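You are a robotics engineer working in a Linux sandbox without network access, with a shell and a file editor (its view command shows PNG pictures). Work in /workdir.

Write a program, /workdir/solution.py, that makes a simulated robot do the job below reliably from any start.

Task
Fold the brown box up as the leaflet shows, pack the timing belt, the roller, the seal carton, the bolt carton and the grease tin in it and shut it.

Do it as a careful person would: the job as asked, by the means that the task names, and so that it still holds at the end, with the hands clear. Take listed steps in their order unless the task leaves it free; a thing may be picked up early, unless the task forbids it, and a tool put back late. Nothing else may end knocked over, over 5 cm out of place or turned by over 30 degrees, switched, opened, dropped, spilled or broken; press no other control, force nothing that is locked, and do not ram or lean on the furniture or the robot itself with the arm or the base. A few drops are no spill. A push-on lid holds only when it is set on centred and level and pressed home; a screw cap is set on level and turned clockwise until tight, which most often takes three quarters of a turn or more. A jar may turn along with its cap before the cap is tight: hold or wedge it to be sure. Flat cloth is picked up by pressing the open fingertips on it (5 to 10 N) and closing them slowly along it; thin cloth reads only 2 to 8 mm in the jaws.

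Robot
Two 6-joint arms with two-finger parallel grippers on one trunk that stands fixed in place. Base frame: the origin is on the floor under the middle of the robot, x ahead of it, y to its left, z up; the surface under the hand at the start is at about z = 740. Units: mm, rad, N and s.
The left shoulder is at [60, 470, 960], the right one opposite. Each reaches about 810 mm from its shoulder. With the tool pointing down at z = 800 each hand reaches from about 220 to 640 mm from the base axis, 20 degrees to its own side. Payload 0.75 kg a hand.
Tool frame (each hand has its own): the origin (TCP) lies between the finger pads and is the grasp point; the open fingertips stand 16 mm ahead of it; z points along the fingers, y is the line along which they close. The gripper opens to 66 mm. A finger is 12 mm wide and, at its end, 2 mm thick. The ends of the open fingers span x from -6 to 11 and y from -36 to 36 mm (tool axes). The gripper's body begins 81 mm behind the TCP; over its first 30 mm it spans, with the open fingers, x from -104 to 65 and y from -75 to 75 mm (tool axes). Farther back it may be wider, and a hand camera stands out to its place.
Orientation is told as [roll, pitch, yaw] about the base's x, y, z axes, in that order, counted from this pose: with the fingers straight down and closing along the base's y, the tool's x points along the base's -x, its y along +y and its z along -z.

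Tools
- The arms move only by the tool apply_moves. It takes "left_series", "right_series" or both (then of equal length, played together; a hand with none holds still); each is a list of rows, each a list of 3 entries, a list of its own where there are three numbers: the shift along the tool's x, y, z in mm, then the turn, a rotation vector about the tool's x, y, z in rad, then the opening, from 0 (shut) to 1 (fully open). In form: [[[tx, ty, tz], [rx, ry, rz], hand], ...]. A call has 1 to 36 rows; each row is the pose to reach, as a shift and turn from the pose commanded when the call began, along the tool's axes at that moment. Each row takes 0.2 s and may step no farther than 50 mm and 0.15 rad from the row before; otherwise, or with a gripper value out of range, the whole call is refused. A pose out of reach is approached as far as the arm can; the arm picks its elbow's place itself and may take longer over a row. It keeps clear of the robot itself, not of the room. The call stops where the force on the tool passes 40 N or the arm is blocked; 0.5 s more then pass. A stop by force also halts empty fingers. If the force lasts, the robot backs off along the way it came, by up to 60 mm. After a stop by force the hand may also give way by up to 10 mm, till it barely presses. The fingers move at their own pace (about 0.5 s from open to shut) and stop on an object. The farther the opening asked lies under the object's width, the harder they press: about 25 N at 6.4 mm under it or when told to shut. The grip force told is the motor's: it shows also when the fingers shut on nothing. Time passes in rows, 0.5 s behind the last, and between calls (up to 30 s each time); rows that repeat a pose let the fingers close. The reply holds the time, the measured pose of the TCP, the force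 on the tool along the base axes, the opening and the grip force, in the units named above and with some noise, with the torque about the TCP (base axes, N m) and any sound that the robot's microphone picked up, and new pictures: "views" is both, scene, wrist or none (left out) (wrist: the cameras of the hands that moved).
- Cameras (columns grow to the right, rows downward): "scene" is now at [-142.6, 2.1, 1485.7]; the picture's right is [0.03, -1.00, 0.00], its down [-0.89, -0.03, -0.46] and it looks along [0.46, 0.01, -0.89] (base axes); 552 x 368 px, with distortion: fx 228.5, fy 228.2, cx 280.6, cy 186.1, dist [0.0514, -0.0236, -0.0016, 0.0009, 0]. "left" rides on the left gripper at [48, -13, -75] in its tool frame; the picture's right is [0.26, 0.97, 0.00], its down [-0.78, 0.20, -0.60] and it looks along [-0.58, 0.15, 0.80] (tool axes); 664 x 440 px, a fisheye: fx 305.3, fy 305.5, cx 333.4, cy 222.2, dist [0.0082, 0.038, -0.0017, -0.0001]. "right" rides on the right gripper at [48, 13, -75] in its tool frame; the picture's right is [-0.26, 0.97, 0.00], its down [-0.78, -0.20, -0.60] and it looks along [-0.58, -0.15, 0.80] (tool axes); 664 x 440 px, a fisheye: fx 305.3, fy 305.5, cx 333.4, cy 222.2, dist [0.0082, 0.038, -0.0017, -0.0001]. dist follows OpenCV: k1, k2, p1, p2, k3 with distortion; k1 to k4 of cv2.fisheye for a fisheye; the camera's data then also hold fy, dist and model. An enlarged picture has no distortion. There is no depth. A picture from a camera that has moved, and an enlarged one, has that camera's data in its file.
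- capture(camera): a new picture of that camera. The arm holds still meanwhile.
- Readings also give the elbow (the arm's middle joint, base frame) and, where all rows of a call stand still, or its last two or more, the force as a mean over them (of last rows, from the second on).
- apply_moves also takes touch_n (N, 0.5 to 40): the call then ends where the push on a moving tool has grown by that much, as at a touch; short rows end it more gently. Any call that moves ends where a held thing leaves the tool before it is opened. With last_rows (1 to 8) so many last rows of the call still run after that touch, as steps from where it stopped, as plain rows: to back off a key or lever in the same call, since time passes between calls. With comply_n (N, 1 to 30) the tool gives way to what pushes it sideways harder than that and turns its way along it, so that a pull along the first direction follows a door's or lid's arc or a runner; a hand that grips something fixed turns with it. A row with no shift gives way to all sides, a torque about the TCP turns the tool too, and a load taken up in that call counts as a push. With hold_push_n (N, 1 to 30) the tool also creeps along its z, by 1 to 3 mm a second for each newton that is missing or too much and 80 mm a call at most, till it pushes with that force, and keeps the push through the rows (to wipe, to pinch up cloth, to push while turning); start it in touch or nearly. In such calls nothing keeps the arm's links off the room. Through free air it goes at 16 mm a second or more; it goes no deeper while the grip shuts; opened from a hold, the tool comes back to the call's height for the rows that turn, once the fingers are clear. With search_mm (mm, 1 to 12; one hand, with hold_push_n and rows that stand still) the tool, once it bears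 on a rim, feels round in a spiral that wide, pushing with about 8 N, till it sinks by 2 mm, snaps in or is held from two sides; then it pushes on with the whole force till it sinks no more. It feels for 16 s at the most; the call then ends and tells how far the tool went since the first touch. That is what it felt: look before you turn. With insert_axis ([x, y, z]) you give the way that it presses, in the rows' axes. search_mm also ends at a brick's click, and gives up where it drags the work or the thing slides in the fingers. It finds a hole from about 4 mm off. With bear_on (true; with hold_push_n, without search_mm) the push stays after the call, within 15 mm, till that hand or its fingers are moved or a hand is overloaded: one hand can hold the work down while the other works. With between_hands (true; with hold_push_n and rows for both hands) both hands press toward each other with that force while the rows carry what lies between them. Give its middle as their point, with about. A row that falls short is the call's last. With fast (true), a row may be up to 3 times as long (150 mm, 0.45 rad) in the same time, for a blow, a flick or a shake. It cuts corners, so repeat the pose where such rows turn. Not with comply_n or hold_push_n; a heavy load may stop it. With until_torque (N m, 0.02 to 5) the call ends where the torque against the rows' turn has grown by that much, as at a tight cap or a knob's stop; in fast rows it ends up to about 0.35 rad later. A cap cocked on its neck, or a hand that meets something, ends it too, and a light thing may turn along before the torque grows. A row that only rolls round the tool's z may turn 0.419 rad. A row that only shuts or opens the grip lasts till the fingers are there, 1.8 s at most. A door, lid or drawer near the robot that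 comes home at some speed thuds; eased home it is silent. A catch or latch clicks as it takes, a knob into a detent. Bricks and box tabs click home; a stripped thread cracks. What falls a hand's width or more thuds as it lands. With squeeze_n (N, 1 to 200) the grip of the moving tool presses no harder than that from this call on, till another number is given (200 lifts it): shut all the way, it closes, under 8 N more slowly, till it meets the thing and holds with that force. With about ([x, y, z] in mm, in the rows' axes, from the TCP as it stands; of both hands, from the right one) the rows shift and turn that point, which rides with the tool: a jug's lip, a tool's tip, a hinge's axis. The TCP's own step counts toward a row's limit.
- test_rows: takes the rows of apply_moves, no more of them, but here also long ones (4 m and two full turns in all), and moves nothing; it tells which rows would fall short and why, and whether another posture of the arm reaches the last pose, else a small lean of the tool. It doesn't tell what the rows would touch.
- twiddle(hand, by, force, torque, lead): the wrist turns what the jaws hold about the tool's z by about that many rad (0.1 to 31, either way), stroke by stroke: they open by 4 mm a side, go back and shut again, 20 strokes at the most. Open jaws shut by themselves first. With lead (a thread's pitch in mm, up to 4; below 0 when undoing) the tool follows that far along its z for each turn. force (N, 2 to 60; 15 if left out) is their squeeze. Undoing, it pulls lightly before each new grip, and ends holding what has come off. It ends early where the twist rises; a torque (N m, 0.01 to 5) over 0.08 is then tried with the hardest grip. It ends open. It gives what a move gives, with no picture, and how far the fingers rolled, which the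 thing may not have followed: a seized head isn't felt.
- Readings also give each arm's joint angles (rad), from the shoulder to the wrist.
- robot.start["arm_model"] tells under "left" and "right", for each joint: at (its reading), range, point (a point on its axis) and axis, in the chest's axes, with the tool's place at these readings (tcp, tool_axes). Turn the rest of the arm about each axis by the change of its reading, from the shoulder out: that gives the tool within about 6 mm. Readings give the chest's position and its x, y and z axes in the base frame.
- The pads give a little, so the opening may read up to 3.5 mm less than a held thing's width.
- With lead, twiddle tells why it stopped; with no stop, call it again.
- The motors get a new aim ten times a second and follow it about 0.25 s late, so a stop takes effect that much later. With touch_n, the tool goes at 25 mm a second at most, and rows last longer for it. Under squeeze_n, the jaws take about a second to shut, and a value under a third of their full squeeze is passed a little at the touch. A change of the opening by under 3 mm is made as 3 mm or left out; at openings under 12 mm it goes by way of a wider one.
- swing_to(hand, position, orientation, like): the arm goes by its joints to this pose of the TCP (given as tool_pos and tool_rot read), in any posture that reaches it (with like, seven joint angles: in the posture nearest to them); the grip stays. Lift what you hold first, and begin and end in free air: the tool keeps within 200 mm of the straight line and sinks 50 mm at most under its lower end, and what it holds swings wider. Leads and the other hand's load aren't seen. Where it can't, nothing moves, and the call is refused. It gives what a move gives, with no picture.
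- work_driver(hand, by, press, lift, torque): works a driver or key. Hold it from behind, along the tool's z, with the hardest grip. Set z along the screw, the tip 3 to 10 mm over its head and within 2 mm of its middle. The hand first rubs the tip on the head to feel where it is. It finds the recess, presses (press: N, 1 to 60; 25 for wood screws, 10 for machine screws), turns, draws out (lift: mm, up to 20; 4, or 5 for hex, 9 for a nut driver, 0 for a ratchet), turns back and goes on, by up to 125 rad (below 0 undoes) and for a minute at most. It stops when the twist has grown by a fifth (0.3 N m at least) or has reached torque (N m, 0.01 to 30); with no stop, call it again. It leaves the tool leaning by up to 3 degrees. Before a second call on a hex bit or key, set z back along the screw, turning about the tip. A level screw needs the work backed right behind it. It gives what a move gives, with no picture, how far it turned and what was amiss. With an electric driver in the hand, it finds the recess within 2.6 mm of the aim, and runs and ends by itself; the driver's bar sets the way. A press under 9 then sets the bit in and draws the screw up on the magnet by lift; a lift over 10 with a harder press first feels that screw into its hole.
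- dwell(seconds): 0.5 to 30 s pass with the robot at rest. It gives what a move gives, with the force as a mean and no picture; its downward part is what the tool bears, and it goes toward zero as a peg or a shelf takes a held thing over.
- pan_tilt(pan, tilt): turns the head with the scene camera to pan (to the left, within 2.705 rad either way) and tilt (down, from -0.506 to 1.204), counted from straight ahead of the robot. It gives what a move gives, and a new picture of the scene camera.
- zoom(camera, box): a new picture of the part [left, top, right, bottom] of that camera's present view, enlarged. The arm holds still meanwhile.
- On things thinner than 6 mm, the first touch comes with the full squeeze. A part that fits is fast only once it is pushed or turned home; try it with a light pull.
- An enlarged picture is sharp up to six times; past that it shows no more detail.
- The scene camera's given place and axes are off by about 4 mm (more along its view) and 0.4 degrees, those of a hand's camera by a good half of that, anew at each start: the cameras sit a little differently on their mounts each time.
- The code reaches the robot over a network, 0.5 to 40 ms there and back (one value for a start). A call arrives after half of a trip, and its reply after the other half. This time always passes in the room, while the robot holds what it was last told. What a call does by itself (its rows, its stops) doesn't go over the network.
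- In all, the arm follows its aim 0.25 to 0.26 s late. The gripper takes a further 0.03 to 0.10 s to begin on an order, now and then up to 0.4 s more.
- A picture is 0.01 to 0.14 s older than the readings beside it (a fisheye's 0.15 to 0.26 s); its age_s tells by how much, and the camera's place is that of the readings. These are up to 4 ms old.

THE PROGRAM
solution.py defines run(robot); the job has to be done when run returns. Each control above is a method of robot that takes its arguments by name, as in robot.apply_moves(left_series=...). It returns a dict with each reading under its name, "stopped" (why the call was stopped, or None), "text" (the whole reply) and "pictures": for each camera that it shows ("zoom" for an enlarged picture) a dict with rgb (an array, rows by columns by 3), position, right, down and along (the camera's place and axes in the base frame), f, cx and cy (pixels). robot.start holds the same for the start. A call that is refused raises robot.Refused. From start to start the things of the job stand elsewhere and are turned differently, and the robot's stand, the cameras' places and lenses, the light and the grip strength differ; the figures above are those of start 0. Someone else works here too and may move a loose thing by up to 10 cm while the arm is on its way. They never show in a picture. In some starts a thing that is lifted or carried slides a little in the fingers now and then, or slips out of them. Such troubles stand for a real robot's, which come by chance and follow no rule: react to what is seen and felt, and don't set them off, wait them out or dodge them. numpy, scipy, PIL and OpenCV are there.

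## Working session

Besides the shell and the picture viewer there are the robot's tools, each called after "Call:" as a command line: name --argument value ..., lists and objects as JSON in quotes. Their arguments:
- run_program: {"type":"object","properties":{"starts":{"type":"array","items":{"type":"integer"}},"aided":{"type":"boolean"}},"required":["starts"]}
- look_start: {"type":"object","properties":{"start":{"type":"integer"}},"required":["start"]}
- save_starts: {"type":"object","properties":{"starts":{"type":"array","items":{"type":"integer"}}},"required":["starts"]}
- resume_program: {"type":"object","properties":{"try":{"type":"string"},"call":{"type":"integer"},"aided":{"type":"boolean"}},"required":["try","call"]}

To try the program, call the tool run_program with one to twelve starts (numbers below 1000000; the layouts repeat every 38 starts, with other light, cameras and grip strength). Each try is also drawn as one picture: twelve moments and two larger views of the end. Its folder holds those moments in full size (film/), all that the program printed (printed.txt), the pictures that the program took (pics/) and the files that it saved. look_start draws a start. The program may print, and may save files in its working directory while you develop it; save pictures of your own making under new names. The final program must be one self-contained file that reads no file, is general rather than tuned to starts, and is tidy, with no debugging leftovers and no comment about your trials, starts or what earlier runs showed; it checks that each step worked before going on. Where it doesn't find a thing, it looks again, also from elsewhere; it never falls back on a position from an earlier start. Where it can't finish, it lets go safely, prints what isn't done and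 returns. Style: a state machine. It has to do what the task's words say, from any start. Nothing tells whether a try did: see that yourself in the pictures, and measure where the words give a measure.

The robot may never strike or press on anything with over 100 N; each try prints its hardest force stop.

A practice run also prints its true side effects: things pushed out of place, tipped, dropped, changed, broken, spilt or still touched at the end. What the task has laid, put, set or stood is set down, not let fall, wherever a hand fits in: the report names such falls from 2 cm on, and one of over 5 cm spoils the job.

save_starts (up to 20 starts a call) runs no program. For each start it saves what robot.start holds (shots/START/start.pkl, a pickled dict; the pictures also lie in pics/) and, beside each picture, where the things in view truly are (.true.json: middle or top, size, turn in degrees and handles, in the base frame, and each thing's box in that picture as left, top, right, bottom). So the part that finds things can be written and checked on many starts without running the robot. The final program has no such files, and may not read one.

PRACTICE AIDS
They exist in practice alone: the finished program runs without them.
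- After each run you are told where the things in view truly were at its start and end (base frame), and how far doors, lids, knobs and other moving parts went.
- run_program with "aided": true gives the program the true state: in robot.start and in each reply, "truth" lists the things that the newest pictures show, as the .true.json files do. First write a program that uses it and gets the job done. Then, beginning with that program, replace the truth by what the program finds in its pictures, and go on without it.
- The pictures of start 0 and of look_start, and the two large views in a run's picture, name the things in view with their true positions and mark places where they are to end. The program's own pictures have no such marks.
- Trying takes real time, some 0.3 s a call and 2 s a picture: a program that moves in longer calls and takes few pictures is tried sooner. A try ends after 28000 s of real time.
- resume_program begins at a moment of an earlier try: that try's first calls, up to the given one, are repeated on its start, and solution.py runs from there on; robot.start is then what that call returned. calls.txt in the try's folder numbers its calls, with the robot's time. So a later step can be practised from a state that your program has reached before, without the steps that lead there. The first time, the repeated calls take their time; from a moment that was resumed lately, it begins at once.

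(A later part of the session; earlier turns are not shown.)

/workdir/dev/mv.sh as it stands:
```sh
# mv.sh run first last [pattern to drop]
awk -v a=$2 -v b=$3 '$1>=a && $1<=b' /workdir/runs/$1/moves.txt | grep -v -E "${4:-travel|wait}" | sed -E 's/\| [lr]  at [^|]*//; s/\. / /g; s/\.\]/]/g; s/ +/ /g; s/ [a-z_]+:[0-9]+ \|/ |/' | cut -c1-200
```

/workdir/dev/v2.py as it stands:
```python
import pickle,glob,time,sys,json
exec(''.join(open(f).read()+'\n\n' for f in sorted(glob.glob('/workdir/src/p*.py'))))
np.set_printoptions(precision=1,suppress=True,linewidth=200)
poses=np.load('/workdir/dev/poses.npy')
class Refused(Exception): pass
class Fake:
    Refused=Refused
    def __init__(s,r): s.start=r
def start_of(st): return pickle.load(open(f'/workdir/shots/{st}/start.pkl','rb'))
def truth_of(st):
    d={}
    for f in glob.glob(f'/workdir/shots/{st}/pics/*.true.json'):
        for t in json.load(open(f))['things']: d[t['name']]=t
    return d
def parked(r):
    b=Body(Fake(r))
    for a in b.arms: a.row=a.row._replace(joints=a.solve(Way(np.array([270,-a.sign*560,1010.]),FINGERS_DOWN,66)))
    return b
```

```bash
cd /workdir; for s in 61 56 41 38 39 46 47 53 55 60 63; do echo "--- $s"; grep -n -E "^== |Failed" runs/125_start$s/printed.txt | grep -B1 Failed | grep -v "^--"; done; cat dev/build.sh; cat dev/dbg.py | head -120
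```

```text
--- 61
7:== raise the far side @call 57 t=107
14:Failed to raise the far side: a move was stopped: stopped in row 9 (left hand): the force on the tool passed its limit at 40 N (the readings are from after the stop); the commanded pose is now the measured one.
85:== raise the near wing @call 588 t=1150
88:Failed to raise the near wing: a move was stopped: stopped in row 5 (left hand): the force on the tool passed its limit at 40 N (the readings are from after the stop); the commanded pose is now the measured one.
89:== raise the near wing @call 602 t=1190
92:Failed to raise the near wing: a move was stopped: stopped in row 5 (left hand): the force on the tool passed its limit at 40 N (the readings are from after the stop); the commanded pose is now the measured one.
93:== raise the near wing @call 614 t=1221
96:Failed to raise the near wing: a move was stopped: stopped in row 6 (left hand): the force on the tool passed its limit at 40 N (the readings are from after the stop); the commanded pose is now the measured one.
--- 56
30:== raise the near side @call 194 t=346
33:Failed to raise the near side: a move was stopped: stopped in row 6 (right hand): the force on the tool passed its limit at 40 N (the readings are from after the stop); the commanded pose is now the measured one.
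34:== raise the near side @call 207 t=381
37:Failed to raise the near side: a move was stopped: stopped in row 7 (right hand): the force on the tool passed its limit at 40 N (the readings are from after the stop); the commanded pose is now the measured one.
135:== pack the bolt carton @call 829 t=1542
141:Failed to pack the bolt carton: a part slipped out of the fingers.
--- 41
25:== raise the near side @call 166 t=288
36:Failed to raise the near side: a move was stopped: stopped in row 11 (right hand): the force on the tool passed its limit at 40 N (the readings are from after the stop); the commanded pose is now the measured one.
87:== raise the near wing @call 597 t=1100
90:Failed to raise the near wing: a move was stopped: stopped in row 4 (left hand): the force on the tool passed its limit at 40 N (the readings are from after the stop); the commanded pose is now the measured one.
--- 38
29:== raise the near side @call 184 t=319
35:Failed to raise the near side: a move was stopped: stopped in row 5 (right hand): the force on the tool passed its limit at 40 N (the readings are from after the stop); the commanded pose is now the measured one.
--- 39
116:== pack the bolt carton @call 762 t=1420
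127:Failed to pack the bolt carton: a part slipped out of the fingers.
--- 46
--- 47
--- 53
--- 55
25:== raise the near side @call 165 t=299
30:Failed to raise the near side: the right hand came down on something.
--- 60
--- 63
35:== fold the near back ear in @call 230 t=423
41:Failed to fold the near back ear in: a part slipped out of the fingers.
cd /workdir; for f in src/p*.py; do python3 -c "import sys; print(open(sys.argv[1]).read().rstrip()+'\n\n')" $f; done | python3 -c "import sys; print(sys.stdin.read().rstrip())" > solution.py
if [ "$1" != final ]; then cat dev/dbg.py >> solution.py; [ -n "$1" ] && echo "$1" >> solution.py; fi
python3 -c "import runpy; runpy.run_path('solution.py')"


# ======== debug add-on
import pickle as _pk, glob as _gl, time as _tm, sys as _sys
np.set_printoptions(precision=1, suppress=True, linewidth=200)
_SEEN = {}; _N = [0]; _LOOKS = []; _JOB = []
STOP_AT = None
def _tn(n):
    n = n.replace('near', 'left').replace('far', 'right').replace('wing', 'lid wing')
    return 'brown box ' + ('lid flap' if n == 'flap' else n)
def _short(n): return ''.join(w[0] for w in n.split()) if n not in ('flap','far wing') else {'flap':'flap','far wing':'fwg'}[n]
class _R:
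    def __init__(s, r): s.r = r; s.start = r.start; s.Refused = r.Refused; s.now = {}; s.clock = r.start['clock']; s.note(r.start)
    def note(s, rep):
        s.now = {t['name']: t for t in rep.get('truth', [])}; _SEEN.update(s.now); s.clock = rep.get('clock', s.clock)
    def __getattr__(s, k):
        def call(**kw):
            rep = getattr(s.r, k)(**kw); _N[0] += 1; s.note(rep)
            if k == 'apply_moves' and globals().get('FILM') and _N[0] >= FILM: s.note(s.r.zoom(camera='scene', box=[130, 90, 400, 290])); _N[0] += 1
            if k == 'apply_moves':
                for l in rep['text'].split('\n'):
                    if l.startswith(('stopped', 'heard')) or 'out of reach' in l: print(f'   NOTE[{_N[0]}]', l.replace('; the commanded pose is now the measured one','').replace(' (the readings are from after the stop)','')[:200], _where())
            return rep
        return call
def _where():
    f = _sys._getframe(); out = []
    while f:
        if f.f_code.co_name not in ('_where','call','play','_play','move','run','attempt','_attempt','<module>','_run_code','_run_module_as_main','_w'): out.append(f'{f.f_code.co_name}:{f.f_lineno}')
        f = f.f_back
    return ' '.join(out[:3])
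def _true_box(now):
    if 'brown box' not in now: return None
    c = now['brown box']; A = [(0, 0)]; P = [c['centre'][:2]]
    for n, p in (('left side', (-101.5, 0)), ('right side', (101.5, 0)), ('front wall', (0, -91.6)), ('back wall', (0, 91.6))):
        if 'brown box ' + n in now: A.append(p); P.append(now['brown box ' + n]['pivot'][:2])
    A = np.array(A, float); P = np.array(P, float); a = A - A.mean(0); p = P - P.mean(0); y0 = np.radians(c['yaw'])
    y = np.arctan2((a[:, 0] * p[:, 1] - a[:, 1] * p[:, 0]).sum() + 3000 * np.sin(y0), (a * p).sum() + 3000 * np.cos(y0))
    return np.r_[P.mean(0) - yaw(y)[:2, :2] @ A.mean(0), y]
def _angs(names=None):
    now = _JOB[0].body.robot.now
    return ' '.join(f"{_short(n)}={now[_tn(n)]['now']:.0f}" for n in (names or PANELS) if _tn(n) in now and 'now' in now[_tn(n)] and (names or abs(now[_tn(n)]['now']) > 1.5))
_fit = fit_box; _LAST = {}
def fit_box(views, box, loose=(), bent=()):
    out = _fit(views, box, loose, bent); _LAST.update(views=views, box=box, loose=tuple(loose), bent=tuple(bent), q=out[1]); return out
_look = Bench.look; _vinit = View.__init__
def _vi(s, picture, *a):
    _vinit(s, picture, *a); s.rgb = picture['rgb']; s.gain = None
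View.__init__ = _vi
def look(s, *loose, arm=None):
    before = s.box
    try: return _look(s, *loose, arm=arm)
    finally:
        r = s.body.robot; tb = _true_box(_SEEN); b = s.box; k = len(_LOOKS); _LOOKS.append(0)
        tr = {n: _SEEN[_tn(n)]['now'] for n in PANELS if 'now' in _SEEN.get(_tn(n), {})}
        show = [n for n in PANELS if n in loose or abs(b.angles[n] - tr.get(n, b.angles[n])) > 6]
        print(f'  look{k}[{_N[0]}] {arm.name[0] if arm else "s"} q={_LAST["q"]:.2f} at', b.place * (1, 1, 57.3), 'err', None if tb is None else (b.place - tb) * (1, 1, 57.3),
              *[f'{_short(n)}={b.angles[n]:.0f}/{tr.get(n, np.nan):.0f}' for n in show])
        V = [dict(name=v.name, rgb=cv2.imencode('.png', v.rgb)[1], place=v.place, axes=v.axes, focal=v.focal, centre=v.centre, lens=v.lens, free=cv2.imencode('.png', np.uint8(v.free))[1]) for v in _LAST['views']]
        _pk.dump(dict(views=V, place=before.place, angles=before.angles, loose=loose, bent=_LAST['bent'], true=(tb, tr), got=(b.place, b.angles)), open(f'look{k:03d}.pkl', 'wb'))
Bench.look = look
_spot = Bench.spot
def spot(s, view, names=KINDS, *a):
    found = _spot(s, view, names, *a)
    if len(names) == 1:
        n = list(names)[0]; t = _SEEN.get(n)
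        print(f'  spot {view.name[0]} {n}', *((s.items[n].foot, None if t is None else np.r_[s.items[n].foot[:2] - t['centre'][:2], (np.degrees(s.items[n].turn) - t['yaw'] + 45) % 90 - 45]) if found else ('MISSING', t and (t['centre'], t.get('tilt')))))
    return found
Bench.spot = spot
def _wrap(cls, name, show):
    f = getattr(cls, name)
    def _w(s, *a, **k):
        out = f(s, *a, **k); print(f'  {name}[{_N[0]}]', show(s, out, *a, **k)); return out
    setattr(cls, name, _w)
_wrap(Carrying, 'plan', lambda s, o, item, goals: (item.name, round(o[0], 2), o[1] and o[1].name, o[2] and tuple(o[2]), o[3] and o[3].foot))
for _n in ('steady', 'swing_lid', 'tuck_flap', 'lift_lid', 'roll_front', 'shove_front', 'lock_front'): _wrap(Folding, _n, lambda s, o, arm, *a, **k: f'w={arm.width:.1f} ' + _angs())
_wrap(Hands, 'drag', lambda s, o, goal: goal.place)
_wrap(Carrying, 'tug', lambda s, o, item, b: item.foot)
_wrap(Bench, 'map_table', lambda s, o: (s.leaflet, s.edge, [(b.centre + b.half * (1, 1, 1))[1].round() for b in s.furniture[-3:-2]], [(b.centre - b.half)[1].round() for b in s.furniture[-2:-1]], {k[:4]: v.foot[:2].round().tolist() for k, v in s.items.items()}, {k: np.r_[e[:3], np.degrees(e[6:])] for k, e in s.errors.items() if e.any()}))
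_play0 = Body.play
def _play(s, plans, **o):
    want = {a: rows[-1] for a, rows in plans.items()}
    try: return _play0(s, plans, **o)
    finally:
        out = [f'{_N[0]} {_where()}']
        for a in s.arms:
            row = want.get(a, a.row); P, A = a.forward(row.joints)[:2]; w = P + A @ fingertip(0)
            if a in want or row.push.any(): out.append(f"| {a.name[0]}{'*' if a in want else ' '} at {(w - (0, 0, TABLE)).round()} err {(a.tip() - w).round(1)} push {row.push.round()} F {np.array(s.last[a.name + '_ft_force']).round()} w {a.width:.1f}/{row.opening:.0f} g {a.squeeze:.0f}")
        with open('moves.txt', 'a') as f: f.write(' '.join(out) + ' # ' + _angs() + '\n')
Body.play = _play
def _state(job):
    b = job.bench; plain = lambda v: {k: x for k, x in v.__dict__.items() if k not in ('view', 'body', 'kind')}
    return dict(arms=[dict(offsets=a.offsets, sent=a.sent, row=tuple(a.row)) for a in job.body.arms], todo=list(job.todo), errors=b.errors, bent=set(b.bent), leaflet=b.leaflet, edge=b.edge,
                box=b.box and (b.box.place, b.box.angles), furniture=[tuple(x) for x in b.furniture], items=[(i.name, i.foot, i.turn) for i in b.items.values()],
                overview=b.overview and {k: v for k, v in plain(b.overview).items() if k not in ('colours', 'rgb')}, plan=b.floor_plan and plain(b.floor_plan), last={k: v for k, v in job.body.last.items() if k != 'pictures'}, n=_N[0], seen=dict(_SEEN))
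def _restore(job, d):
    b = job.bench
    for a, x in zip(job.body.arms, d['arms']): a.offsets, a.sent, a.row = x['offsets'], x['sent'], Row(*x['row'])
    job.todo = [s for s in job.states if list(job.states).index(s) >= list(job.states).index(globals().get('FROM') or d['todo'][0])]
    b.errors, b.bent, b.leaflet = d['errors'], d['bent'], d['leaflet']; b.box = Box(*d['box'][0], d['box'][1]); b.furniture = [Solid(*x) for x in d['furniture']]
    b.items = {i[0]: Item(*i) for i in d['items']}; b.overview = View.__new__(View); b.overview.__dict__.update(d['overview']); b.floor_plan = Patch.__new__(Patch); b.floor_plan.__dict__.update(d['plan'])
    job.body.last = d['last']; _N[0] = d['n']; _SEEN.update(d['seen']); b.edge = d.get('edge') or (262 if d['leaflet'][0] > 650 else 195)
_attempt0 = Job.attempt
def _attempt(s, state):
    s.right.wait(0.2); L = s.body.last
    print(f'== {state} @call {_N[0]} t={L["clock"]:.0f}')
    _pk.dump(_state(s), open(f"st_{L['clock']:.1f}_{L['right_tool_pos'][0]:.0f}.pkl", 'wb'))
    if state == STOP_AT or sum(s.failures.values()) >= MAX_FAIL: return 'end'
    return _attempt0(s, state)
Job.attempt = _attempt
MAX_FAIL = 4
def run(robot):
    r = _R(robot); job = Job(r); _JOB.append(job)
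    if r.clock > 1:
        fs = sorted(_gl.glob('/workdir/runs/*/st_*.pkl'), key=lambda f: (-abs(float(f.split('st_')[1].split('_')[0]) - r.clock), f)); _restore(job, _pk.load(open(fs[-1], 'rb'))); print('restored', fs[-1], r.clock)
    if globals().get('RESYNC'):
        for a in job.body.arms:
            P = np.array([280., -a.sign * 500, 1036]); job.body.last = r.swing_to(hand=a.name, position=P.tolist(), orientation=[0, 0, 0]); a.sent = P, FINGERS_DOWN
            a.row = a.row._replace(joints=a.joints(), push=ZERO)
    try: (globals().get('EXP') or Job.run)(job)
    finally: print('final', _angs()); print(' ' * 2500)
```

```bash
cd /workdir; grep -h "drag:" runs/125_start61/moves.txt | cut -c1-260 | head -60; sed -n 35,42p runs/125_start63/printed.txt | cut -c1-250
```

```text
76 travel:508 approach:1115 drag:1183 | r* at [400. -27.  70.] err [-2.2  0.8  1.6] push [0. 0. 0.] F [-2. -4.  1.] w 65.7/66 g 0 # 
77 approach:1117 drag:1183 bring:1863 | r* at [400. -27.  14.] err [-0.9  1.5  2.3] push [0. 0. 0.] F [0. 1. 1.] w 65.7/66 g 0 # 
78 travel:508 approach:1115 drag:1183 | l* at [424. 235.  70.] err [-0.5  5.7 -6.4] push [0. 0. 0.] F [-3.  2.  0.] w 65.9/66 g 0 # 
79 approach:1117 drag:1183 bring:1863 | l* at [424. 235.  14.] err [-0.5  4.5 -5.7] push [0. 0. 0.] F [ 1. -0.  1.] w 65.9/66 g 0 # 
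80 drag:1184 bring:1863 prepare:1875 | l* at [424. 235.   4.] err [-1.3  5.  -0.5] push [  0.   0. -12.] F [-6.  4. 27.] w 65.1/66 g 0 | r* at [400. -27.   4.] err [-2.9 -1.   0.9] push [  0.   0. -12.] F [-6. -9. 20.] w 64.7/66 g 0 # 
81 drag:1203 bring:1863 prepare:1875 | l* at [385. 175.   3.] err [35.1 53.4  0.6] push [ -2.  -5. -13.] F [ 0. -1.  4.] w 65.7/66 g 0 | r* at [345. -85.   5.] err [35.9 40.1  3.9] push [ -5.  -5. -14.] F [-3. -4.  0.] w 65.7/66 g 0 # 
88 travel:508 approach:1115 drag:1183 | r* at [433. -35.  70.] err [-0.7  0.4 -2.6] push [0. 0. 0.] F [-3. -5.  1.] w 65.7/66 g 0 # 
89 approach:1117 drag:1183 bring:1863 | r* at [433. -35.  14.] err [-0.1  2.1 -2.4] push [0. 0. 0.] F [-0. -0.  2.] w 65.7/66 g 0 # 
90 travel:508 approach:1115 drag:1183 | l* at [422. 224.  70.] err [-0.6  1.8  0.2] push [0. 0. 0.] F [-4.  2.  1.] w 65.9/66 g 0 # 
91 approach:1117 drag:1183 bring:1863 | l* at [422. 224.  14.] err [-0.2  1.4  0.6] push [0. 0. 0.] F [ 0. -1.  0.] w 65.9/66 g 0 # 
92 drag:1184 bring:1863 prepare:1875 | l* at [422. 224.   4.] err [-2.9  3.3 -0.8] push [  0.   0. -12.] F [-4.  4. 20.] w 65.5/66 g 0 | r* at [433. -35.   4.] err [-0.5  1.   1. ] push [  0.   0. -12.] F [-5. -5. 22.] w 65.3/66 g 0 # 
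93 drag:1203 bring:1863 prepare:1875 | l* at [385. 175.   3.] err [5.6 6.9 1.2] push [ -4.  -4. -13.] F [ 3.  8. 15.] w 65.1/66 g 0 | r* at [385. -85.   5.] err [ 4.8 -1.9  0.3] push [ -4.  -5. -14.] F [ 6.  5. 10.] w 65.9/66 g 0 # 
94 drag:1203 bring:1863 prepare:1875 | l* at [385. 175.   3.] err [5.3 5.9 1. ] push [ -4.  -5. -13.] F [ 3.  8. 15.] w 64.9/66 g 0 | r* at [385. -85.   5.] err [ 4.2 -2.6  0.1] push [ -5.  -6. -14.] F [ 5.  4. 11.] w 65.9/66 g 1 # 
95 drag:1203 bring:1863 prepare:1875 | l* at [385. 175.   3.] err [4.6 5.3 1.1] push [ -5.  -6. -13.] F [ 3.  9. 15.] w 64.9/66 g 0 | r* at [385. -85.   5.] err [ 3.5 -3.6  0. ] push [ -6.  -6. -14.] F [ 4.  3. 12.] w 65.9/66 g 0 # 
96 drag:1203 bring:1863 prepare:1875 | l* at [385. 175.   3.] err [4.  4.6 0.9] push [ -5.  -7. -13.] F [ 3.  9. 15.] w 64.9/66 g 0 | r* at [385. -85.   5.] err [ 2.7 -4.4 -0.1] push [ -7.  -7. -14.] F [ 2. -0. 12.] w 65.9/66 g 0 # 
97 drag:1203 bring:1863 prepare:1875 | l* at [385. 175.   3.] err [3.9 4.3 0.9] push [ -6.  -8. -13.] F [ 3. 10. 14.] w 64.7/66 g 0 | r* at [385. -85.   5.] err [ 2.6 -4.5 -0.2] push [ -7.  -8. -14.] F [ 4.  3. 13.] w 65.9/66 g 0 # 
98 drag:1209 bring:1863 prepare:1875 | l* at [389. 179.  74.] err [0.5 3.  0.1] push [0. 0. 0.] F [ 1. -0. -2.] w 65.9/66 g 0 | r* at [388. -89.  75.] err [ 1.8 -0.1 -3.9] push [0. 0. 0.] F [-0.  0. -2.] w 65.7/66 g 0 # 
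102 travel:508 approach:1115 drag:1183 | r* at [400. -77.  70.] err [-0.6  1.6 -1.8] push [0. 0. 0.] F [-3. -3.  2.] w 65.7/66 g 0 # 
103 approach:1117 drag:1183 bring:1863 | r* at [400. -77.  14.] err [ 0.2  2.1 -1.6] push [0. 0. 0.] F [0. 0. 0.] w 65.7/66 g 0 # 
104 travel:508 approach:1115 drag:1183 | l* at [396. 183.  70.] err [-0.   1.4  0.5] push [0. 0. 0.] F [-3.  2.  1.] w 65.9/66 g 0 # 
105 approach:1117 drag:1183 bring:1863 | l* at [396. 183.  14.] err [0.5 0.7 0.7] push [0. 0. 0.] F [-0. -1.  1.] w 65.9/66 g 0 # 
106 drag:1184 bring:1863 prepare:1875 | l* at [396. 183.   4.] err [-2.4  2.8 -0.2] push [  0.   0. -12.] F [-3.  3. 19.] w 65.3/66 g 0 | r* at [400. -77.   4.] err [-0.4  0.5 -0.5] push [  0.   0. -12.] F [-4. -4. 18.] w 65.3/66 g 0 # 
107 drag:1203 bring:1863 prepare:1875 | l* at [385. 175.   4.] err [1.4 3.6 0.4] push [ -4.  -3. -12.] F [6. 2. 7.] w 65.5/66 g 0 | r* at [385. -85.   4.] err [2.8 0.1 0.2] push [ -6.  -4. -15.] F [ 7.  5. 12.] w 65.9/66 g 0 # 
108 drag:1203 bring:1863 prepare:1875 | l* at [385. 175.   4.] err [0.8 3.  0.3] push [ -5.  -3. -12.] F [6. 1. 5.] w 65.5/66 g 0 | r* at [385. -85.   4.] err [ 1.8 -0.5  0.3] push [ -7.  -4. -15.] F [ 6.  1. 12.] w 65.9/66 g 0 # 
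109 drag:1203 bring:1863 prepare:1875 | l* at [385. 175.   4.] err [-0.   2.4  0.4] push [ -6.  -4. -12.] F [7. 2. 7.] w 65.3/66 g 0 | r* at [385. -85.   4.] err [ 1.2 -0.7  0.3] push [ -8.  -5. -15.] F [ 6.  4. 13.] w 65.9/66 g 0 # 
110 drag:1209 bring:1863 prepare:1875 | l* at [385. 177.  74.] err [ 1.1  3.2 -1. ] push [0. 0. 0.] F [ 0.  1. -2.] w 65.9/66 g 0 | r* at [386. -86.  74.] err [ 0.5  0.3 -4.7] push [0. 0. 0.] F [ 0.  0. -2.] w 65.7/66 g 0 # 
169 travel:508 approach:1115 drag:1183 | r* at [383. -91.  70.] err [ 1.3  0.9 -2.1] push [0. 0. 0.] F [-2. -4.  1.] w 65.9/66 g 0 # fs=88 ffe=-32 fbe=-32
170 approach:1117 drag:1183 bring:1863 | r* at [383. -91.  14.] err [ 1.5  1.1 -1.1] push [0. 0. 0.] F [ 1. -0.  2.] w 65.9/66 g 0 # fs=88 ffe=-32 fbe=-32
171 travel:508 approach:1115 drag:1183 | l* at [397. 168.  70.] err [ 1.1  3.4 -0.4] push [0. 0. 0.] F [-3.  3.  1.] w 65.9/66 g 0 # fs=88
172 approach:1117 drag:1183 bring:1863 | l* at [397. 168.  14.] err [1.4 2.5 1.6] push [0. 0. 0.] F [ 1. -1.  1.] w 65.9/66 g 0 # fs=88
173 drag:1184 bring:1863 prepare:1875 | l* at [397. 168.   4.] err [-0.8  4.4 -0. ] push [  0.   0. -12.] F [-2.  4. 16.] w 65.5/66 g 0 | r* at [383. -91.   4.] err [ 0.  -0.6 -0.3] push [  0.   0. -12.] F [-4. -5. 21.] w 65.1/66 g 0 # fs=88
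174 drag:1203 bring:1863 prepare:1875 | l* at [433. 175.   4.] err [ 2.4  5.7 -0.4] push [  5.   1. -11.] F [-7.  3. 12.] w 65.9/66 g 0 | r* at [433. -85.   4.] err [1.  2.2 0.1] push [  7.   1. -16.] F [-12.  -6.  21.] w 65.7/66 g 0 # fs=88
175 drag:1209 bring:1863 prepare:1875 | l* at [435. 181.  74.] err [ 1.2  4.4 -0.8] push [0. 0. 0.] F [ 1. -0. -2.] w 65.9/66 g 0 | r* at [434. -83.  74.] err [ 0.   0.6 -6. ] push [0. 0. 0.] F [ 0.  1. -2.] w 65.9/66 g 0 # fs=88
233 travel:508 approach:1115 drag:1183 | r* at [435. -85.  70.] err [ 0.6  1.7 -2.2] push [0. 0. 0.] F [-4. -4.  1.] w 65.9/66 g 0 # fs=88 ffe=-32 ns=91 nfe=-37 nbe=-37
234 approach:1117 drag:1183 bring:1863 | r* at [435. -85.  14.] err [1.3 2.2 0.1] push [0. 0. 0.] F [0. 1. 1.] w 65.9/66 g 0 # fs=88 ffe=-32 ns=91 nfe=-37 nbe=-37
235 travel:508 approach:1115 drag:1183 | l* at [439. 175.  70.] err [0.5 2.9 0. ] push [0. 0. 0.] F [-3.  3.  1.] w 65.9/66 g 0 # fs=88 ns=91
236 approach:1117 drag:1183 bring:1863 | l* at [439. 175.  14.] err [0.1 2.5 1. ] push [0. 0. 0.] F [ 1. -1.  1.] w 65.9/66 g 0 # fs=88 ns=91
237 drag:1184 bring:1863 prepare:1875 | l* at [439. 175.   4.] err [-1.6  4.8 -0.5] push [  0.   0. -12.] F [-4.  3. 19.] w 65.5/66 g 0 | r* at [435. -85.   4.] err [-0.3  0.3 -0. ] push [  0.   0. -12.] F [-4. -3. 19.] w 65.1/66 g 0 # fs=88 ns=91
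238 drag:1203 bring:1863 prepare:1875 | l* at [399. 175.   4.] err [0.1 3.6 0.6] push [ -8.   0. -17.] F [ 8. -1. 11.] w 65.7/66 g 0 | r* at [399. -85.   4.] err [ 3.5 -0.5  0.3] push [ -4.   0. -10.] F [7. 2. 8.] w 65.7/66 g 0 # fs=88 ns=91
239 drag:1203 bring:1863 prepare:1875 | l* at [399. 175.   4.] err [-0.2  3.6  0.5] push [ -9.   0. -17.] F [ 9.  2. 12.] w 65.5/66 g 0 | r* at [399. -85.   4.] err [ 3.2 -0.3  0.2] push [ -5.   0. -10.] F [5. 0. 8.] w 65.7/66 g 0 # fs=88 ns=91
240 drag:1203 bring:1863 prepare:1875 | l* at [399. 175.   4.] err [-0.6  3.9  0.6] push [-11.   0. -17.] F [ 8.  1. 13.] w 65.7/66 g 0 | r* at [399. -85.   4.] err [ 3.  -0.4 -0. ] push [ -6.   0. -10.] F [ 4. -1.  8.] w 65.5/66 g 0 # fs=88 ns=91
241 drag:1203 bring:1863 prepare:1875 | l* at [399. 175.   4.] err [-1.3  3.7  0.5] push [-12.   0. -17.] F [10.  2. 14.] w 65.5/66 g 0 | r* at [399. -85.   4.] err [ 2.7 -0.3 -0. ] push [ -6.   0. -10.] F [6. 0. 9.] w 65.5/66 g 0 # fs=88 ns=91
242 drag:1203 bring:1863 prepare:1875 | l* at [399. 175.   4.] err [-3.4  3.8  0.9] push [-14.   0. -17.] F [ 7.  4. 14.] w 65.5/66 g 0 | r* at [399. -85.   4.] err [ 1.6  0.  -0. ] push [ -7.   0. -10.] F [6. 0. 9.] w 65.5/66 g 0 # fs=88 ns=91
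243 drag:1209 bring:1863 prepare:1875 | l* at [396. 179.  74.] err [ 0.9  3.4 -1.1] push [0. 0. 0.] F [ 0.  0. -3.] w 65.9/66 g 0 | r* at [401. -85.  74.] err [ 1.8  0.2 -5.2] push [0. 0. 0.] F [ 1. -0. -3.] w 65.9/66 g 0 # fs=88 ns=91 nfe=-37
247 travel:508 approach:1115 drag:1183 | r* at [408. -85.  70.] err [ 0.5  1.9 -2.2] push [0. 0. 0.] F [-4. -4.  0.] w 65.9/66 g 0 # fs=88 ffe=-32 fbe=-32 ns=91 nfe=-37
248 approach:1117 drag:1183 bring:1863 | r* at [408. -85.  14.] err [ 0.7  2.  -0.9] push [0. 0. 0.] F [ 0. -0.  2.] w 65.9/66 g 0 # fs=88 ffe=-32 fbe=-32 ns=91 nfe=-37
249 travel:508 approach:1115 drag:1183 | l* at [401. 175.  70.] err [1.1 2.2 0. ] push [0. 0. 0.] F [-3.  2.  0.] w 65.9/66 g 0 # fs=88 ffe=-32 ns=91
250 approach:1117 drag:1183 bring:1863 | l* at [401. 175.  14.] err [1.7 1.6 2.2] push [0. 0. 0.] F [ 0. -0.  2.] w 65.9/66 g 0 # fs=88 ns=91
251 drag:1184 bring:1863 prepare:1875 | l* at [401. 175.   4.] err [-1.1  4.5 -0. ] push [  0.   0. -12.] F [-2.  4. 17.] w 65.3/66 g 0 | r* at [408. -85.   4.] err [-0.3  0.1 -0.3] push [  0.   0. -12.] F [-5. -5. 19.] w 65.3/66 g 0 # fs=88 ns=91
252 drag:1203 bring:1863 prepare:1875 | l* at [399. 175.   4.] err [1.3 4.  0.1] push [ 0.  0. -7.] F [1. 0. 8.] w 65.7/66 g 0 | r* at [399. -85.   4.] err [ 2.5 -0.1  0. ] push [-10.   0. -20.] F [13.  2. 15.] w 65.9/66 g 0 # fs=88 ns=91
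253 drag:1203 bring:1863 prepare:1875 | l* at [399. 175.   4.] err [1.3 4.1 0. ] push [ 0.  0. -7.] F [ 0. -1.  7.] w 65.7/66 g 0 | r* at [399. -85.   4.] err [ 0.3  0.5 -0. ] push [-12.   0. -20.] F [10. -1. 17.] w 65.3/66 g 0 # fs=88 ns=91
254 drag:1209 bring:1863 prepare:1875 | l* at [400. 179.  74.] err [ 1.1  3.5 -0.1] push [0. 0. 0.] F [ 1.  0. -3.] w 65.9/66 g 0 | r* at [399. -85.  74.] err [ 0.7 -0.6 -6. ] push [0. 0. 0.] F [-1.  1. -2.] w 65.9/66 g 0 # fs=88 ns=91
288 travel:508 approach:1115 drag:1183 | r* at [408. -83.  70.] err [-0.4  1.7 -1.7] push [0. 0. 0.] F [-2. -3.  1.] w 65.9/66 g 0 # fs=88 ffe=-32 ns=82 nfe=-37 nbe=91
289 approach:1117 drag:1183 bring:1863 | r* at [408. -83.  14.] err [ 0.9  2.5 -0.6] push [0. 0. 0.] F [-0.  1.  2.] w 65.9/66 g 0 # fs=88 ffe=-32 ns=82 nfe=-37 nbe=91
290 travel:508 approach:1115 drag:1183 | l* at [403. 177.  70.] err [0.9 2.  0.1] push [0. 0. 0.] F [-3.  2.  1.] w 65.9/66 g 0 # fs=88 ns=82 nbe=91
291 approach:1117 drag:1183 bring:1863 | l* at [403. 177.  14.] err [1.3 1.7 1.6] push [0. 0. 0.] F [ 0. -1.  2.] w 65.9/66 g 0 # fs=88 ns=82
292 drag:1184 bring:1863 prepare:1875 | l* at [403. 177.   4.] err [-0.6  3.8 -0.3] push [  0.   0. -12.] F [-2.  4. 20.] w 65.1/66 g 0 | r* at [408. -83.   4.] err [ 0.1  0.7 -0.6] push [  0.   0. -12.] F [-3. -4. 18.] w 65.3/66 g 0 # fs=88 ns=82
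293 drag:1203 bring:1863 prepare:1875 | l* at [399. 175.   4.] err [2.7 4.4 0.4] push [-2. -1. -7.] F [3. 1. 7.] w 65.5/66 g 0 | r* at [399. -85.   3.] err [2.5 1.  0.5] push [ -9.  -2. -20.] F [11.  4. 16.] w 65.9/66 g 0 # fs=88 ns=83
294 drag:1203 bring:1863 prepare:1875 | l* at [399. 175.   4.] err [2.4 4.3 0.4] push [-3. -1. -7.] F [4. 0. 6.] w 65.5/66 g 0 | r* at [399. -85.   3.] err [1.7 0.6 0.4] push [-11.  -3. -20.] F [10.  3. 17.] w 65.9/66 g 0 # fs=88 ns=83
295 drag:1203 bring:1863 prepare:1875 | l* at [399. 175.   4.] err [2.2 4.1 0.4] push [-3. -1. -7.] F [3. 2. 7.] w 65.5/66 g 0 | r* at [399. -85.   3.] err [0.8 0.7 0.1] push [-12.  -3. -20.] F [ 9.  0. 18.] w 65.7/66 g 0 # fs=88 ns=83
== fold the near back ear in @call 230 t=423
  look17[232] s q=0.99 at [403.6 -62.8  -0.8] err [ 7.8 -9.4 -1.2]
  spot s seal carton [611.8 116.2 740. ] [ 11.8 -13.8  -1.1]
  plan[233] ('seal carton', np.float64(0.58), 'left', (180, 40), array([520., 390., 740.]))
  spot l seal carton [612.4 118.1 740. ] [ 12.4 -11.9  -1.1]
   NOTE[242] stopped in row 19 (left hand): the held thing left the tool travel:508 set_down:1679 carry:1695
Failed to fold the near back ear in: a part slipped out of the fingers.
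== fold the near back ear in @call 246 t=458
```

```bash
cd /workdir; sh dev/mv.sh 125_start61 589 640 | cut -c1-230; sh dev/mv.sh 125_start56 195 230 | cut -c1-230
```

```text
593 approach:1117 drag:1183 | r* at [420 -70 14] err [ 2.1 2.4 -1.3] push [0 0 0] F [-1 1 2] w 65.9/66 g 0 # fw=89 wt=92 iw=87 fs=90 ffe=90 fbe=85 ns=90 nfe=90 nbe=90
595 approach:1117 drag:1183 | l* at [392 188 14] err [1 0.9 1 ] push [0 0 0] F [0 0 1] w 65.9/66 g 0 # fw=89 wt=92 iw=87 ffe=90 fwg=89 ns=90 nfe=90
596 drag:1184 bring:1863 | l* at [392 188 4] err [-1.3 3.3 -0.1] push [ 0 0 -12] F [-2 2 16] w 65.3/66 g 0 | r* at [420 -70 4] err [ 0.2 0.5 -0.4] push [ 0 0 -12] F [-5 -4 21] w 65.1/66 g 0 # fw=89 wt
597 drag:1203 bring:1863 | l* at [421 175 4] err [-26.7 15.5 0.2] push [ 10 -4 -20] F [0 2 6] w 65.5/66 g 0 | r* at [421 -85 4] err [ 0.4 14.3 0.6] push [-2 -1 -7] F [-3 -3 0] w 65.9/66 g 0 # fw=89 wt
598 withdraw:1140 | r* at [421 -71 90] err [-0.5 -0.4 -2.3] push [0 0 0] F [ 1 -0 -3] w 65.9/66 g 0 # fw=89 wt=92 iw=87 fwg=89 nfe=90
599 withdraw:1140 | l* at [394 190 90] err [-1.5 0.1 -1 ] push [0 0 0] F [ 0 1 -2] w 65.9/66 g 0 # fw=89 wt=92 iw=87 fs=90 ffe=90 fwg=89 ns=90 nfe=90
605 approach:1117 drag:1183 | r* at [421 -71 14] err [0.6 2.4 3.7] push [0 0 0] F [1 1 2] w 65.9/66 g 0 # fw=89 wt=92 iw=87 fs=90 ffe=90 fbe=85 ns=90 nfe=90 nbe=90
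607 approach:1117 drag:1183 | l* at [394 188 14] err [-0.9 -0.8 1.5] push [0 0 0] F [ 1 -0 2] w 65.9/66 g 0 # fw=89 wt=92 iw=87 ffe=90 fwg=89 ns=90 nfe=90
608 drag:1184 bring:1863 | l* at [394 188 4] err [-2.9 1.3 -0.4] push [ 0 0 -12] F [-3 5 20] w 65.1/66 g 0 | r* at [421 -71 4] err [-2.1 -0.7 -0.1] push [ 0 0 -12] F [-3 -5 18] w 65.1/66 g 0 # fw=89 w
609 drag:1203 bring:1863 | l* at [421 175 4] err [-24.2 13 0.4] push [ 9 -4 -20] F [ 2 -1 5] w 65.7/66 g 0 | r* at [421 -85 4] err [-1 11.9 1.1] push [-2 -2 -7] F [-3 -4 -0] w 65.9/66 g 0 # fw=89 wt=9
610 withdraw:1140 | r* at [420 -73 90] err [-0.9 1.2 -3.4] push [0 0 0] F [-1 1 -2] w 65.9/66 g 0 # fw=89 wt=92 iw=87 fwg=89 nfe=90
611 withdraw:1140 | l* at [397 188 90] err [-1 2.5 0.1] push [0 0 0] F [ 1 -0 -3] w 65.9/66 g 0 # fw=89 wt=92 iw=87 fs=90 ffe=90 fwg=89 ns=90 nfe=90
617 approach:1117 drag:1183 | r* at [423 -72 14] err [0.8 1.7 1.7] push [0 0 0] F [-0 0 1] w 65.9/66 g 0 # fw=89 wt=92 iw=87 fs=90 ffe=90 fbe=85 ns=90 nfe=90 nbe=90
619 approach:1117 drag:1183 | l* at [399 187 14] err [-2.2 -1.1 0.8] push [0 0 0] F [ 0 -1 2] w 65.9/66 g 0 # fw=89 wt=92 iw=87 ffe=90 fwg=89 ns=90 nfe=90
620 drag:1184 bring:1863 | l* at [399 187 4] err [-5.1 1.3 -0.1] push [ 0 0 -12] F [-4 3 18] w 65.5/66 g 0 | r* at [423 -72 4] err [-1.5 -0.9 -0.1] push [ 0 0 -12] F [-4 -7 17] w 65.3/66 g 0 # fw=89 w
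621 drag:1203 bring:1863 | l* at [421 175 4] err [-17.9 10.4 0 ] push [ 9 -5 -20] F [-0 0 5] w 65.7/66 g 0 | r* at [421 -85 4] err [1.8 9.1 0.2] push [-2 -2 -7] F [-2 -2 2] w 65.9/66 g 0 # fw=89 wt=92
622 withdraw:1140 | r* at [423 -76 90] err [-0.4 -0.4 -1.2] push [0 0 0] F [ 0 1 -2] w 65.9/66 g 0 # fw=89 wt=92 iw=87 fwg=89 nfe=90
623 withdraw:1140 | l* at [403 185 90] err [-1.8 1 0.1] push [0 0 0] F [ 1 -0 -2] w 65.9/66 g 0 # fw=89 wt=92 iw=87 fs=90 ffe=90 fwg=89 ns=90 nfe=90
629 approach:1117 drag:1183 | r* at [425 -75 14] err [-0 2 2.6] push [0 0 0] F [ 0 -0 2] w 65.9/66 g 0 # fw=89 wt=92 iw=87 fs=90 ffe=90 fbe=85 ns=90 nfe=90 nbe=90
631 approach:1117 drag:1183 | l* at [407 185 14] err [-1.8 -1.5 0.4] push [0 0 0] F [ 0 -0 1] w 65.9/66 g 0 # fw=89 wt=92 iw=87 ffe=90 fwg=89 ns=90 nfe=90
632 drag:1184 bring:1863 | l* at [407 185 4] err [-4.4 0.6 0.1] push [ 0 0 -12] F [-3 4 18] w 65.1/66 g 0 | r* at [425 -75 4] err [-2.2 -1.1 -0.2] push [ 0 0 -12] F [-4 -4 16] w 65.5/66 g 0 # fw=89 wt
633 drag:1203 bring:1863 | l* at [421 175 4] err [-1.6 1.2 -0.4] push [ 9 -5 -20] F [-11 8 21] w 65.1/66 g 0 | r* at [421 -85 4] err [1.3 0.3 0.1] push [-2 -2 -7] F [5 5 4] w 65.9/66 g 0 # fw=89 wt=92
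634 drag:1209 bring:1863 | l* at [419 176 74] err [-0.5 1.2 -1 ] push [0 0 0] F [ 0 -0 -2] w 65.9/66 g 0 | r* at [422 -85 74] err [-0.4 -0.1 -2.2] push [0 0 0] F [-0 1 -3] w 65.9/66 g 0 # fw=89 wt=92 
640 approach:1117 hold:1147 | r* at [424 105 17] err [-0.7 2.2 2.9] push [0 0 0] F [-4 -4 1] w 19.9/20 g 0 # fs=90 fbe=85 fwg=89 ns=90 nbe=90
198 approach:1117 drag:1183 | r* at [366 -90 14] err [2.4 0.5 0 ] push [0 0 0] F [0 1 2] w 65.6/66 g 0 # fs=92 ffe=-40 fbe=-40
200 approach:1117 drag:1183 | l* at [373 170 14] err [ 0.4 -2.7 2.6] push [0 0 0] F [ 1 -1 2] w 65.9/66 g 0 # fs=92
201 drag:1184 bring:1863 | l* at [373 170 4] err [-3.1 0.4 -2.3] push [ 0 0 -12] F [-2 2 10] w 65.6/66 g 0 | r* at [366 -90 4] err [ 1.6 -2.1 0.2] push [ 0 0 -12] F [-2 -4 20] w 64.6/66 g 0 # fs=92
202 drag:1203 bring:1863 | l* at [378 174 2] err [-6.4 -3.3 0.2] push [-1 0 -7] F [-0 1 7] w 65.9/66 g 0 | r* at [401 -85 4] err [-27 -6.3 -0.1] push [ 10 1 -20] F [-2 -2 7] w 65.0/66 g 0 # fs=92
203 withdraw:1140 | r* at [375 -91 90] err [ 0.3 -0.5 -0.8] push [0 0 0] F [ 0 -0 -2] w 65.6/66 g 0 # fs=92 ffe=-40
204 withdraw:1140 | l* at [372 171 90] err [ 0.1 -0.2 -3.1] push [0 0 0] F [ 1 -0 -2] w 65.9/66 g 0 # fs=92 ffe=-40
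210 approach:1117 drag:1183 | r* at [371 -89 14] err [-0.3 3 2.5] push [0 0 0] F [0 1 1] w 65.6/66 g 0 # fs=92 ffe=-40 fbe=-40
212 approach:1117 drag:1183 | l* at [375 171 14] err [-0.1 -1.5 0.2] push [0 0 0] F [ 1 -1 1] w 65.9/66 g 0 # fs=92
213 drag:1184 bring:1863 | l* at [375 171 4] err [-3.5 0.8 -2.5] push [ 0 0 -12] F [-3 3 18] w 65.3/66 g 0 | r* at [371 -89 4] err [-2.8 -0.6 0.2] push [ 0 0 -12] F [-4 -5 18] w 65.0/66 g 0 # fs=92
214 drag:1203 bring:1863 | l* at [378 174 2] err [-4.5 -2 0.4] push [-2 0 -7] F [0 1 7] w 65.9/66 g 0 | r* at [401 -85 4] err [-22.7 -4.1 -0.1] push [ 10 1 -20] F [-1 -2 6] w 65.3/66 g 0 # fs=92
215 withdraw:1140 | r* at [379 -89 90] err [ 0.2 -0.4 -0.1] push [0 0 0] F [ 1 1 -1] w 65.6/66 g 0 # fs=92 ffe=-40
216 withdraw:1140 | l* at [374 172 90] err [0.3 0.1 0.4] push [0 0 0] F [-0 1 -2] w 65.9/66 g 0 # fs=92 ffe=-40
222 approach:1117 drag:1183 | r* at [379 -89 14] err [0.4 2.1 1.4] push [0 0 0] F [0 0 1] w 65.6/66 g 0 # fs=92 ffe=-40 fbe=-40
224 approach:1117 drag:1183 | l* at [377 171 14] err [-0 -1.3 1.1] push [0 0 0] F [1 0 2] w 65.9/66 g 0 # fs=92
225 drag:1184 bring:1863 | l* at [377 171 4] err [-3.3 2.1 -2.5] push [ 0 0 -12] F [-2 2 14] w 65.6/66 g 0 | r* at [379 -89 4] err [-2 -0.7 0.2] push [ 0 0 -12] F [-2 -3 18] w 64.6/66 g 0 # fs=92
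226 drag:1203 bring:1863 | l* at [378 174 2] err [0.8 1.5 0.4] push [-2 0 -7] F [ 4 -1 5] w 65.9/66 g 0 | r* at [401 -85 4] err [-0.6 -0.5 0.2] push [ 10 2 -20] F [-12 -5 21] w 65.3/66 g 0 # fs=92
227 drag:1209 bring:1863 | l* at [379 176 72] err [-0.4 1.1 -1.1] push [0 0 0] F [ 0 0 -2] w 65.9/66 g 0 | r* at [401 -85 74] err [ 0.6 -0.7 -1.7] push [0 0 0] F [-0 -1 -2] w 65.6/66 g 0 # fs=92 ffe=-
```

```bash
cd /workdir; cat dev/h.py | head -70; cat dev/ed.py; cat dev/drop.py; sed -n '/== pack the bolt/,$p' runs/125_start40/printed.txt | cut -c1-220 | head -50
```

```text
exec(open('/workdir/dev/v2.py').read())
from PIL import Image
_d=open('/workdir/dev/dbg.py').read()
_N=[0]; _SEEN={}
exec(_d[_d.index('def _restore'):_d.index('_attempt0 =')])
def job_of(f):
    d=pickle.load(open(f,'rb')); job=Job(Fake(d['last'])); _restore(job,d); return job
def pic(run,n):
    f=glob.glob(f'/workdir/runs/{run}*/pics/{n}_*.png')[0]
    d=json.load(open(f[:-3]+'json')); d['rgb']=np.array(Image.open(f).convert('RGB')); return d
def zview(job,run,n): return View(pic(run,n),job.bench.errors['scene'],job.body.arms)
def load_look(run,k):
    d=pickle.load(open(glob.glob(f'/workdir/runs/{run}*/look{k:03d}.pkl')[0],'rb')); views=[]
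    for x in d['views']:
        v=View.__new__(View); v.__dict__.update(x); v.rgb=cv2.imdecode(x['rgb'],1); v.free=np.float32(cv2.imdecode(x['free'],0))
        v.arm=None if x['name']=='scene' else type('A',(),dict(sign=1 if x['name']=='right' else -1,name=x['name']))()
        v.colours=cv2.GaussianBlur(v.rgb.astype(np.float32),(0,0),0.6); v.colours/=v.table_colour(); views.append(v)
    d['views']=views; d['box']=Box(*d['got'][0],d['got'][1]); d['before']=Box(*d['place'],d['angles']); return d
def overlay(v,box,size=(660,440)):
    im=cv2.resize(v.rgb,None,fx=2,fy=2,interpolation=cv2.INTER_CUBIC)
    if box:
        for c in box.corners():
            for p in v.pixels(c): 
                if np.abs(p).max()<2000: cv2.circle(im,tuple(np.int32(p*2+.5).tolist()),2,(0,255,0),-1)
    return cv2.resize(im,size,interpolation=cv2.INTER_AREA)
def wview(f):
    d=json.load(open(f[:-3]+'json')); rgb=np.array(Image.open(f).convert('RGB')); v=View.__new__(View); name='right' if 'right' in f else 'left'
    v.arm=type('A',(),dict(sign=1 if name=='right' else -1,name=name))(); v.name=name; v.rgb=rgb
    v.focal=np.array([d['f'],d['fy']]); v.centre=np.array([d['cx'],d['cy']]); v.lens=d['dist']; v.place=np.array(d['position']); v.axes=np.column_stack([d['right'],d['down'],d['along']])
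    free=np.zeros(rgb.shape[:2],np.float32); cv2.circle(free, tuple(v.centre.astype(int).tolist()), int(1.05 * v.focal[0]), 1, -1)
    for finger in OWN_FINGERS: cv2.fillPoly(free, [np.int32(finger * v.focal * (v.arm.sign, 1) + v.centre)], 0)
    v.free=free; v.colours=cv2.GaussianBlur(rgb.astype(np.float32),(0,0),0.6); v.colours/=v.table_colour(); return v
import sys
def rep(path, old, new, n=1):
    p='/workdir/src/'+path if not path.startswith('dev') else '/workdir/'+path
    s=open(p).read()
    if s.count(old)!=n: print('!!! MISMATCH',s.count(old),path,old[:70]); return
    open(p,'w').write(s.replace(old,new))
A,B,C,D,E,F='p1_model.py','p2_arms.py','p3_vision.py','p4_bench.py','p5_skills.py','p6_job.py'
def drop(job, name, x, y, turn=None):
    bench = job.bench
    job.park(); bench.look(); item = job.locate(name)
    def goals(grip):
        turns = [item.turn + t for t in (0, 0.5, -0.5, 1, -1)] if turn is None else [np.radians(turn + k) for k in (0, 180)]
        return [(0.01 * n, Item(name, bench.box.at(x, y, 72), t)) for n, t in enumerate(turns)]
    rating, arm, grip, goal = job.plan(item, goals)
    if not arm: return print('cannot drop', name)
    job.pick(arm, item, grip); arm.shift(72 * UP)
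    way = job.grasp(goal, grip, 0); arm.travel(way, Solids(bench.furniture)); arm.load = arm.load[:0]
    arm.move(way._replace(opening=OPEN, rows=2)); arm.wait(1.5); job.park()
    bench.zoom_table((180, -500), (760, 600))
    t = _SEEN[name]; print('DROP', name, (x, y), '->', bench.box.local(np.array(t['centre'])), {k: v for k, v in t.items() if k in ('tilt', 'yaw', 'upright', 'size')})
def EXP(job):
    for d in DROPS:
        try: drop(job, *d)
        except Trouble as e: print('trouble', e); job.recover()
    job.bench.zoom_box()
    job.todo = [s for s in job.states if list(job.states).index(s) >= list(job.states).index('pack the timing belt')]
    globals()['STOP_AT'] = job.todo[0]; job.attempt(job.todo[0])
== pack the bolt carton @call 777 t=1455
  look69[778] s q=0.99 at [381.9 -18.5   0.8] err [-2.9 -0.7 -0.4]
  spot s bolt carton [359.1 371.  740. ] [ 0.1 -1.  -0.6]
  plan[779] ('bolt carton', 0.85, 'left', (90, 30), array([385.3, -49.5, 743. ]))
  spot l bolt carton [359.  370.4 740. ] [ 0.  -1.6  0. ]
   NOTE[788] stopped in row 4 (left hand): the held thing left the tool travel:508 set_down:1679 carry:1695
Failed to pack the bolt carton: a part slipped out of the fingers.
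== pack the bolt carton @call 792 t=1475
  look70[793] s q=0.98 at [381.9 -18.5   0.8] err [-2.9 -0.7 -0.4]
  spot s bolt carton MISSING ([373.0, 347.0, 752.0], 0)
  spot s bolt carton [373.  347.9 740. ] [-0.   0.9  3.1]
  plan[795] ('bolt carton', 0, None, None, None)
  plan[795] ('bolt carton', 0, None, None, None)
   NOTE[801] stopped in row 3 (left hand): the held thing left the tool lift_off:1122 tug:1728 put_aside:1752
  tug[803] [373.  347.9 740. ]
  look71[806] s q=0.88 at [344.4  60.4   4. ] err [-16.6  29.8 -13.3]
  spot s bolt carton MISSING ([313.0, 416.0, 752.0], 0)
  spot s bolt carton MISSING ([313.0, 416.0, 752.0], 0)
  spot s bolt carton [314.1 418.1 740. ] [1.1 2.1 2.7]
  plan[809] ('bolt carton', 0, None, None, None)
  plan[809] ('bolt carton', 0, None, None, None)
   NOTE[814] heard: thud tug:1727 put_aside:1752 pack:1995
  tug[815] [314.1 418.1 740. ]
  look72[817] s q=0.96 at [351.1  43.6   5.9] err [-6.3  9.4 -3.9] flap=52/20
  spot s bolt carton MISSING ([116.0, 407.0, 18.0], 90)
  spot s bolt carton MISSING ([116.0, 407.0, 18.0], 90)
  spot s bolt carton MISSING ([116.0, 407.0, 18.0], 90)
  spot s bolt carton MISSING ([116.0, 407.0, 18.0], 90)
  spot l bolt carton MISSING ([116.0, 407.0, 18.0], 90)
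  spot l bolt carton MISSING ([116.0, 407.0, 18.0], 90)
  spot l bolt carton MISSING ([116.0, 407.0, 18.0], 90)
  spot l bolt carton MISSING ([116.0, 407.0, 18.0], 90)
  spot l bolt carton MISSING ([116.0, 407.0, 18.0], 90)
  spot r bolt carton MISSING ([116.0, 407.0, 18.0], 90)
  spot r bolt carton MISSING ([116.0, 407.0, 18.0], 90)
  spot r bolt carton MISSING ([116.0, 407.0, 18.0], 90)
  spot r bolt carton MISSING ([116.0, 407.0, 18.0], 90)
  spot r bolt carton MISSING ([116.0, 407.0, 18.0], 90)
Failed to pack the bolt carton: the bolt carton cannot be found.
== pack the bolt carton @call 856 t=1631
  look73[857] s q=0.98 at [351.1  43.7   5.9] err [-2.9 -0.3 -0.3] flap=51/20
  spot s bolt carton MISSING ([116.0, 407.0, 18.0], 90)
  spot s bolt carton MISSING ([116.0, 407.0, 18.0], 90)
  spot s bolt carton MISSING ([116.0, 407.0, 18.0], 90)
  spot l bolt carton MISSING ([116.0, 407.0, 18.0], 90)
  spot l bolt carton MISSING ([116.0, 407.0, 18.0], 90)
  spot l bolt carton MISSING ([116.0, 407.0, 18.0], 90)
  spot l bolt carton MISSING ([116.0, 407.0, 18.0], 90)
  spot l bolt carton MISSING ([116.0, 407.0, 18.0], 90)
  spot r bolt carton MISSING ([116.0, 407.0, 18.0], 90)
```

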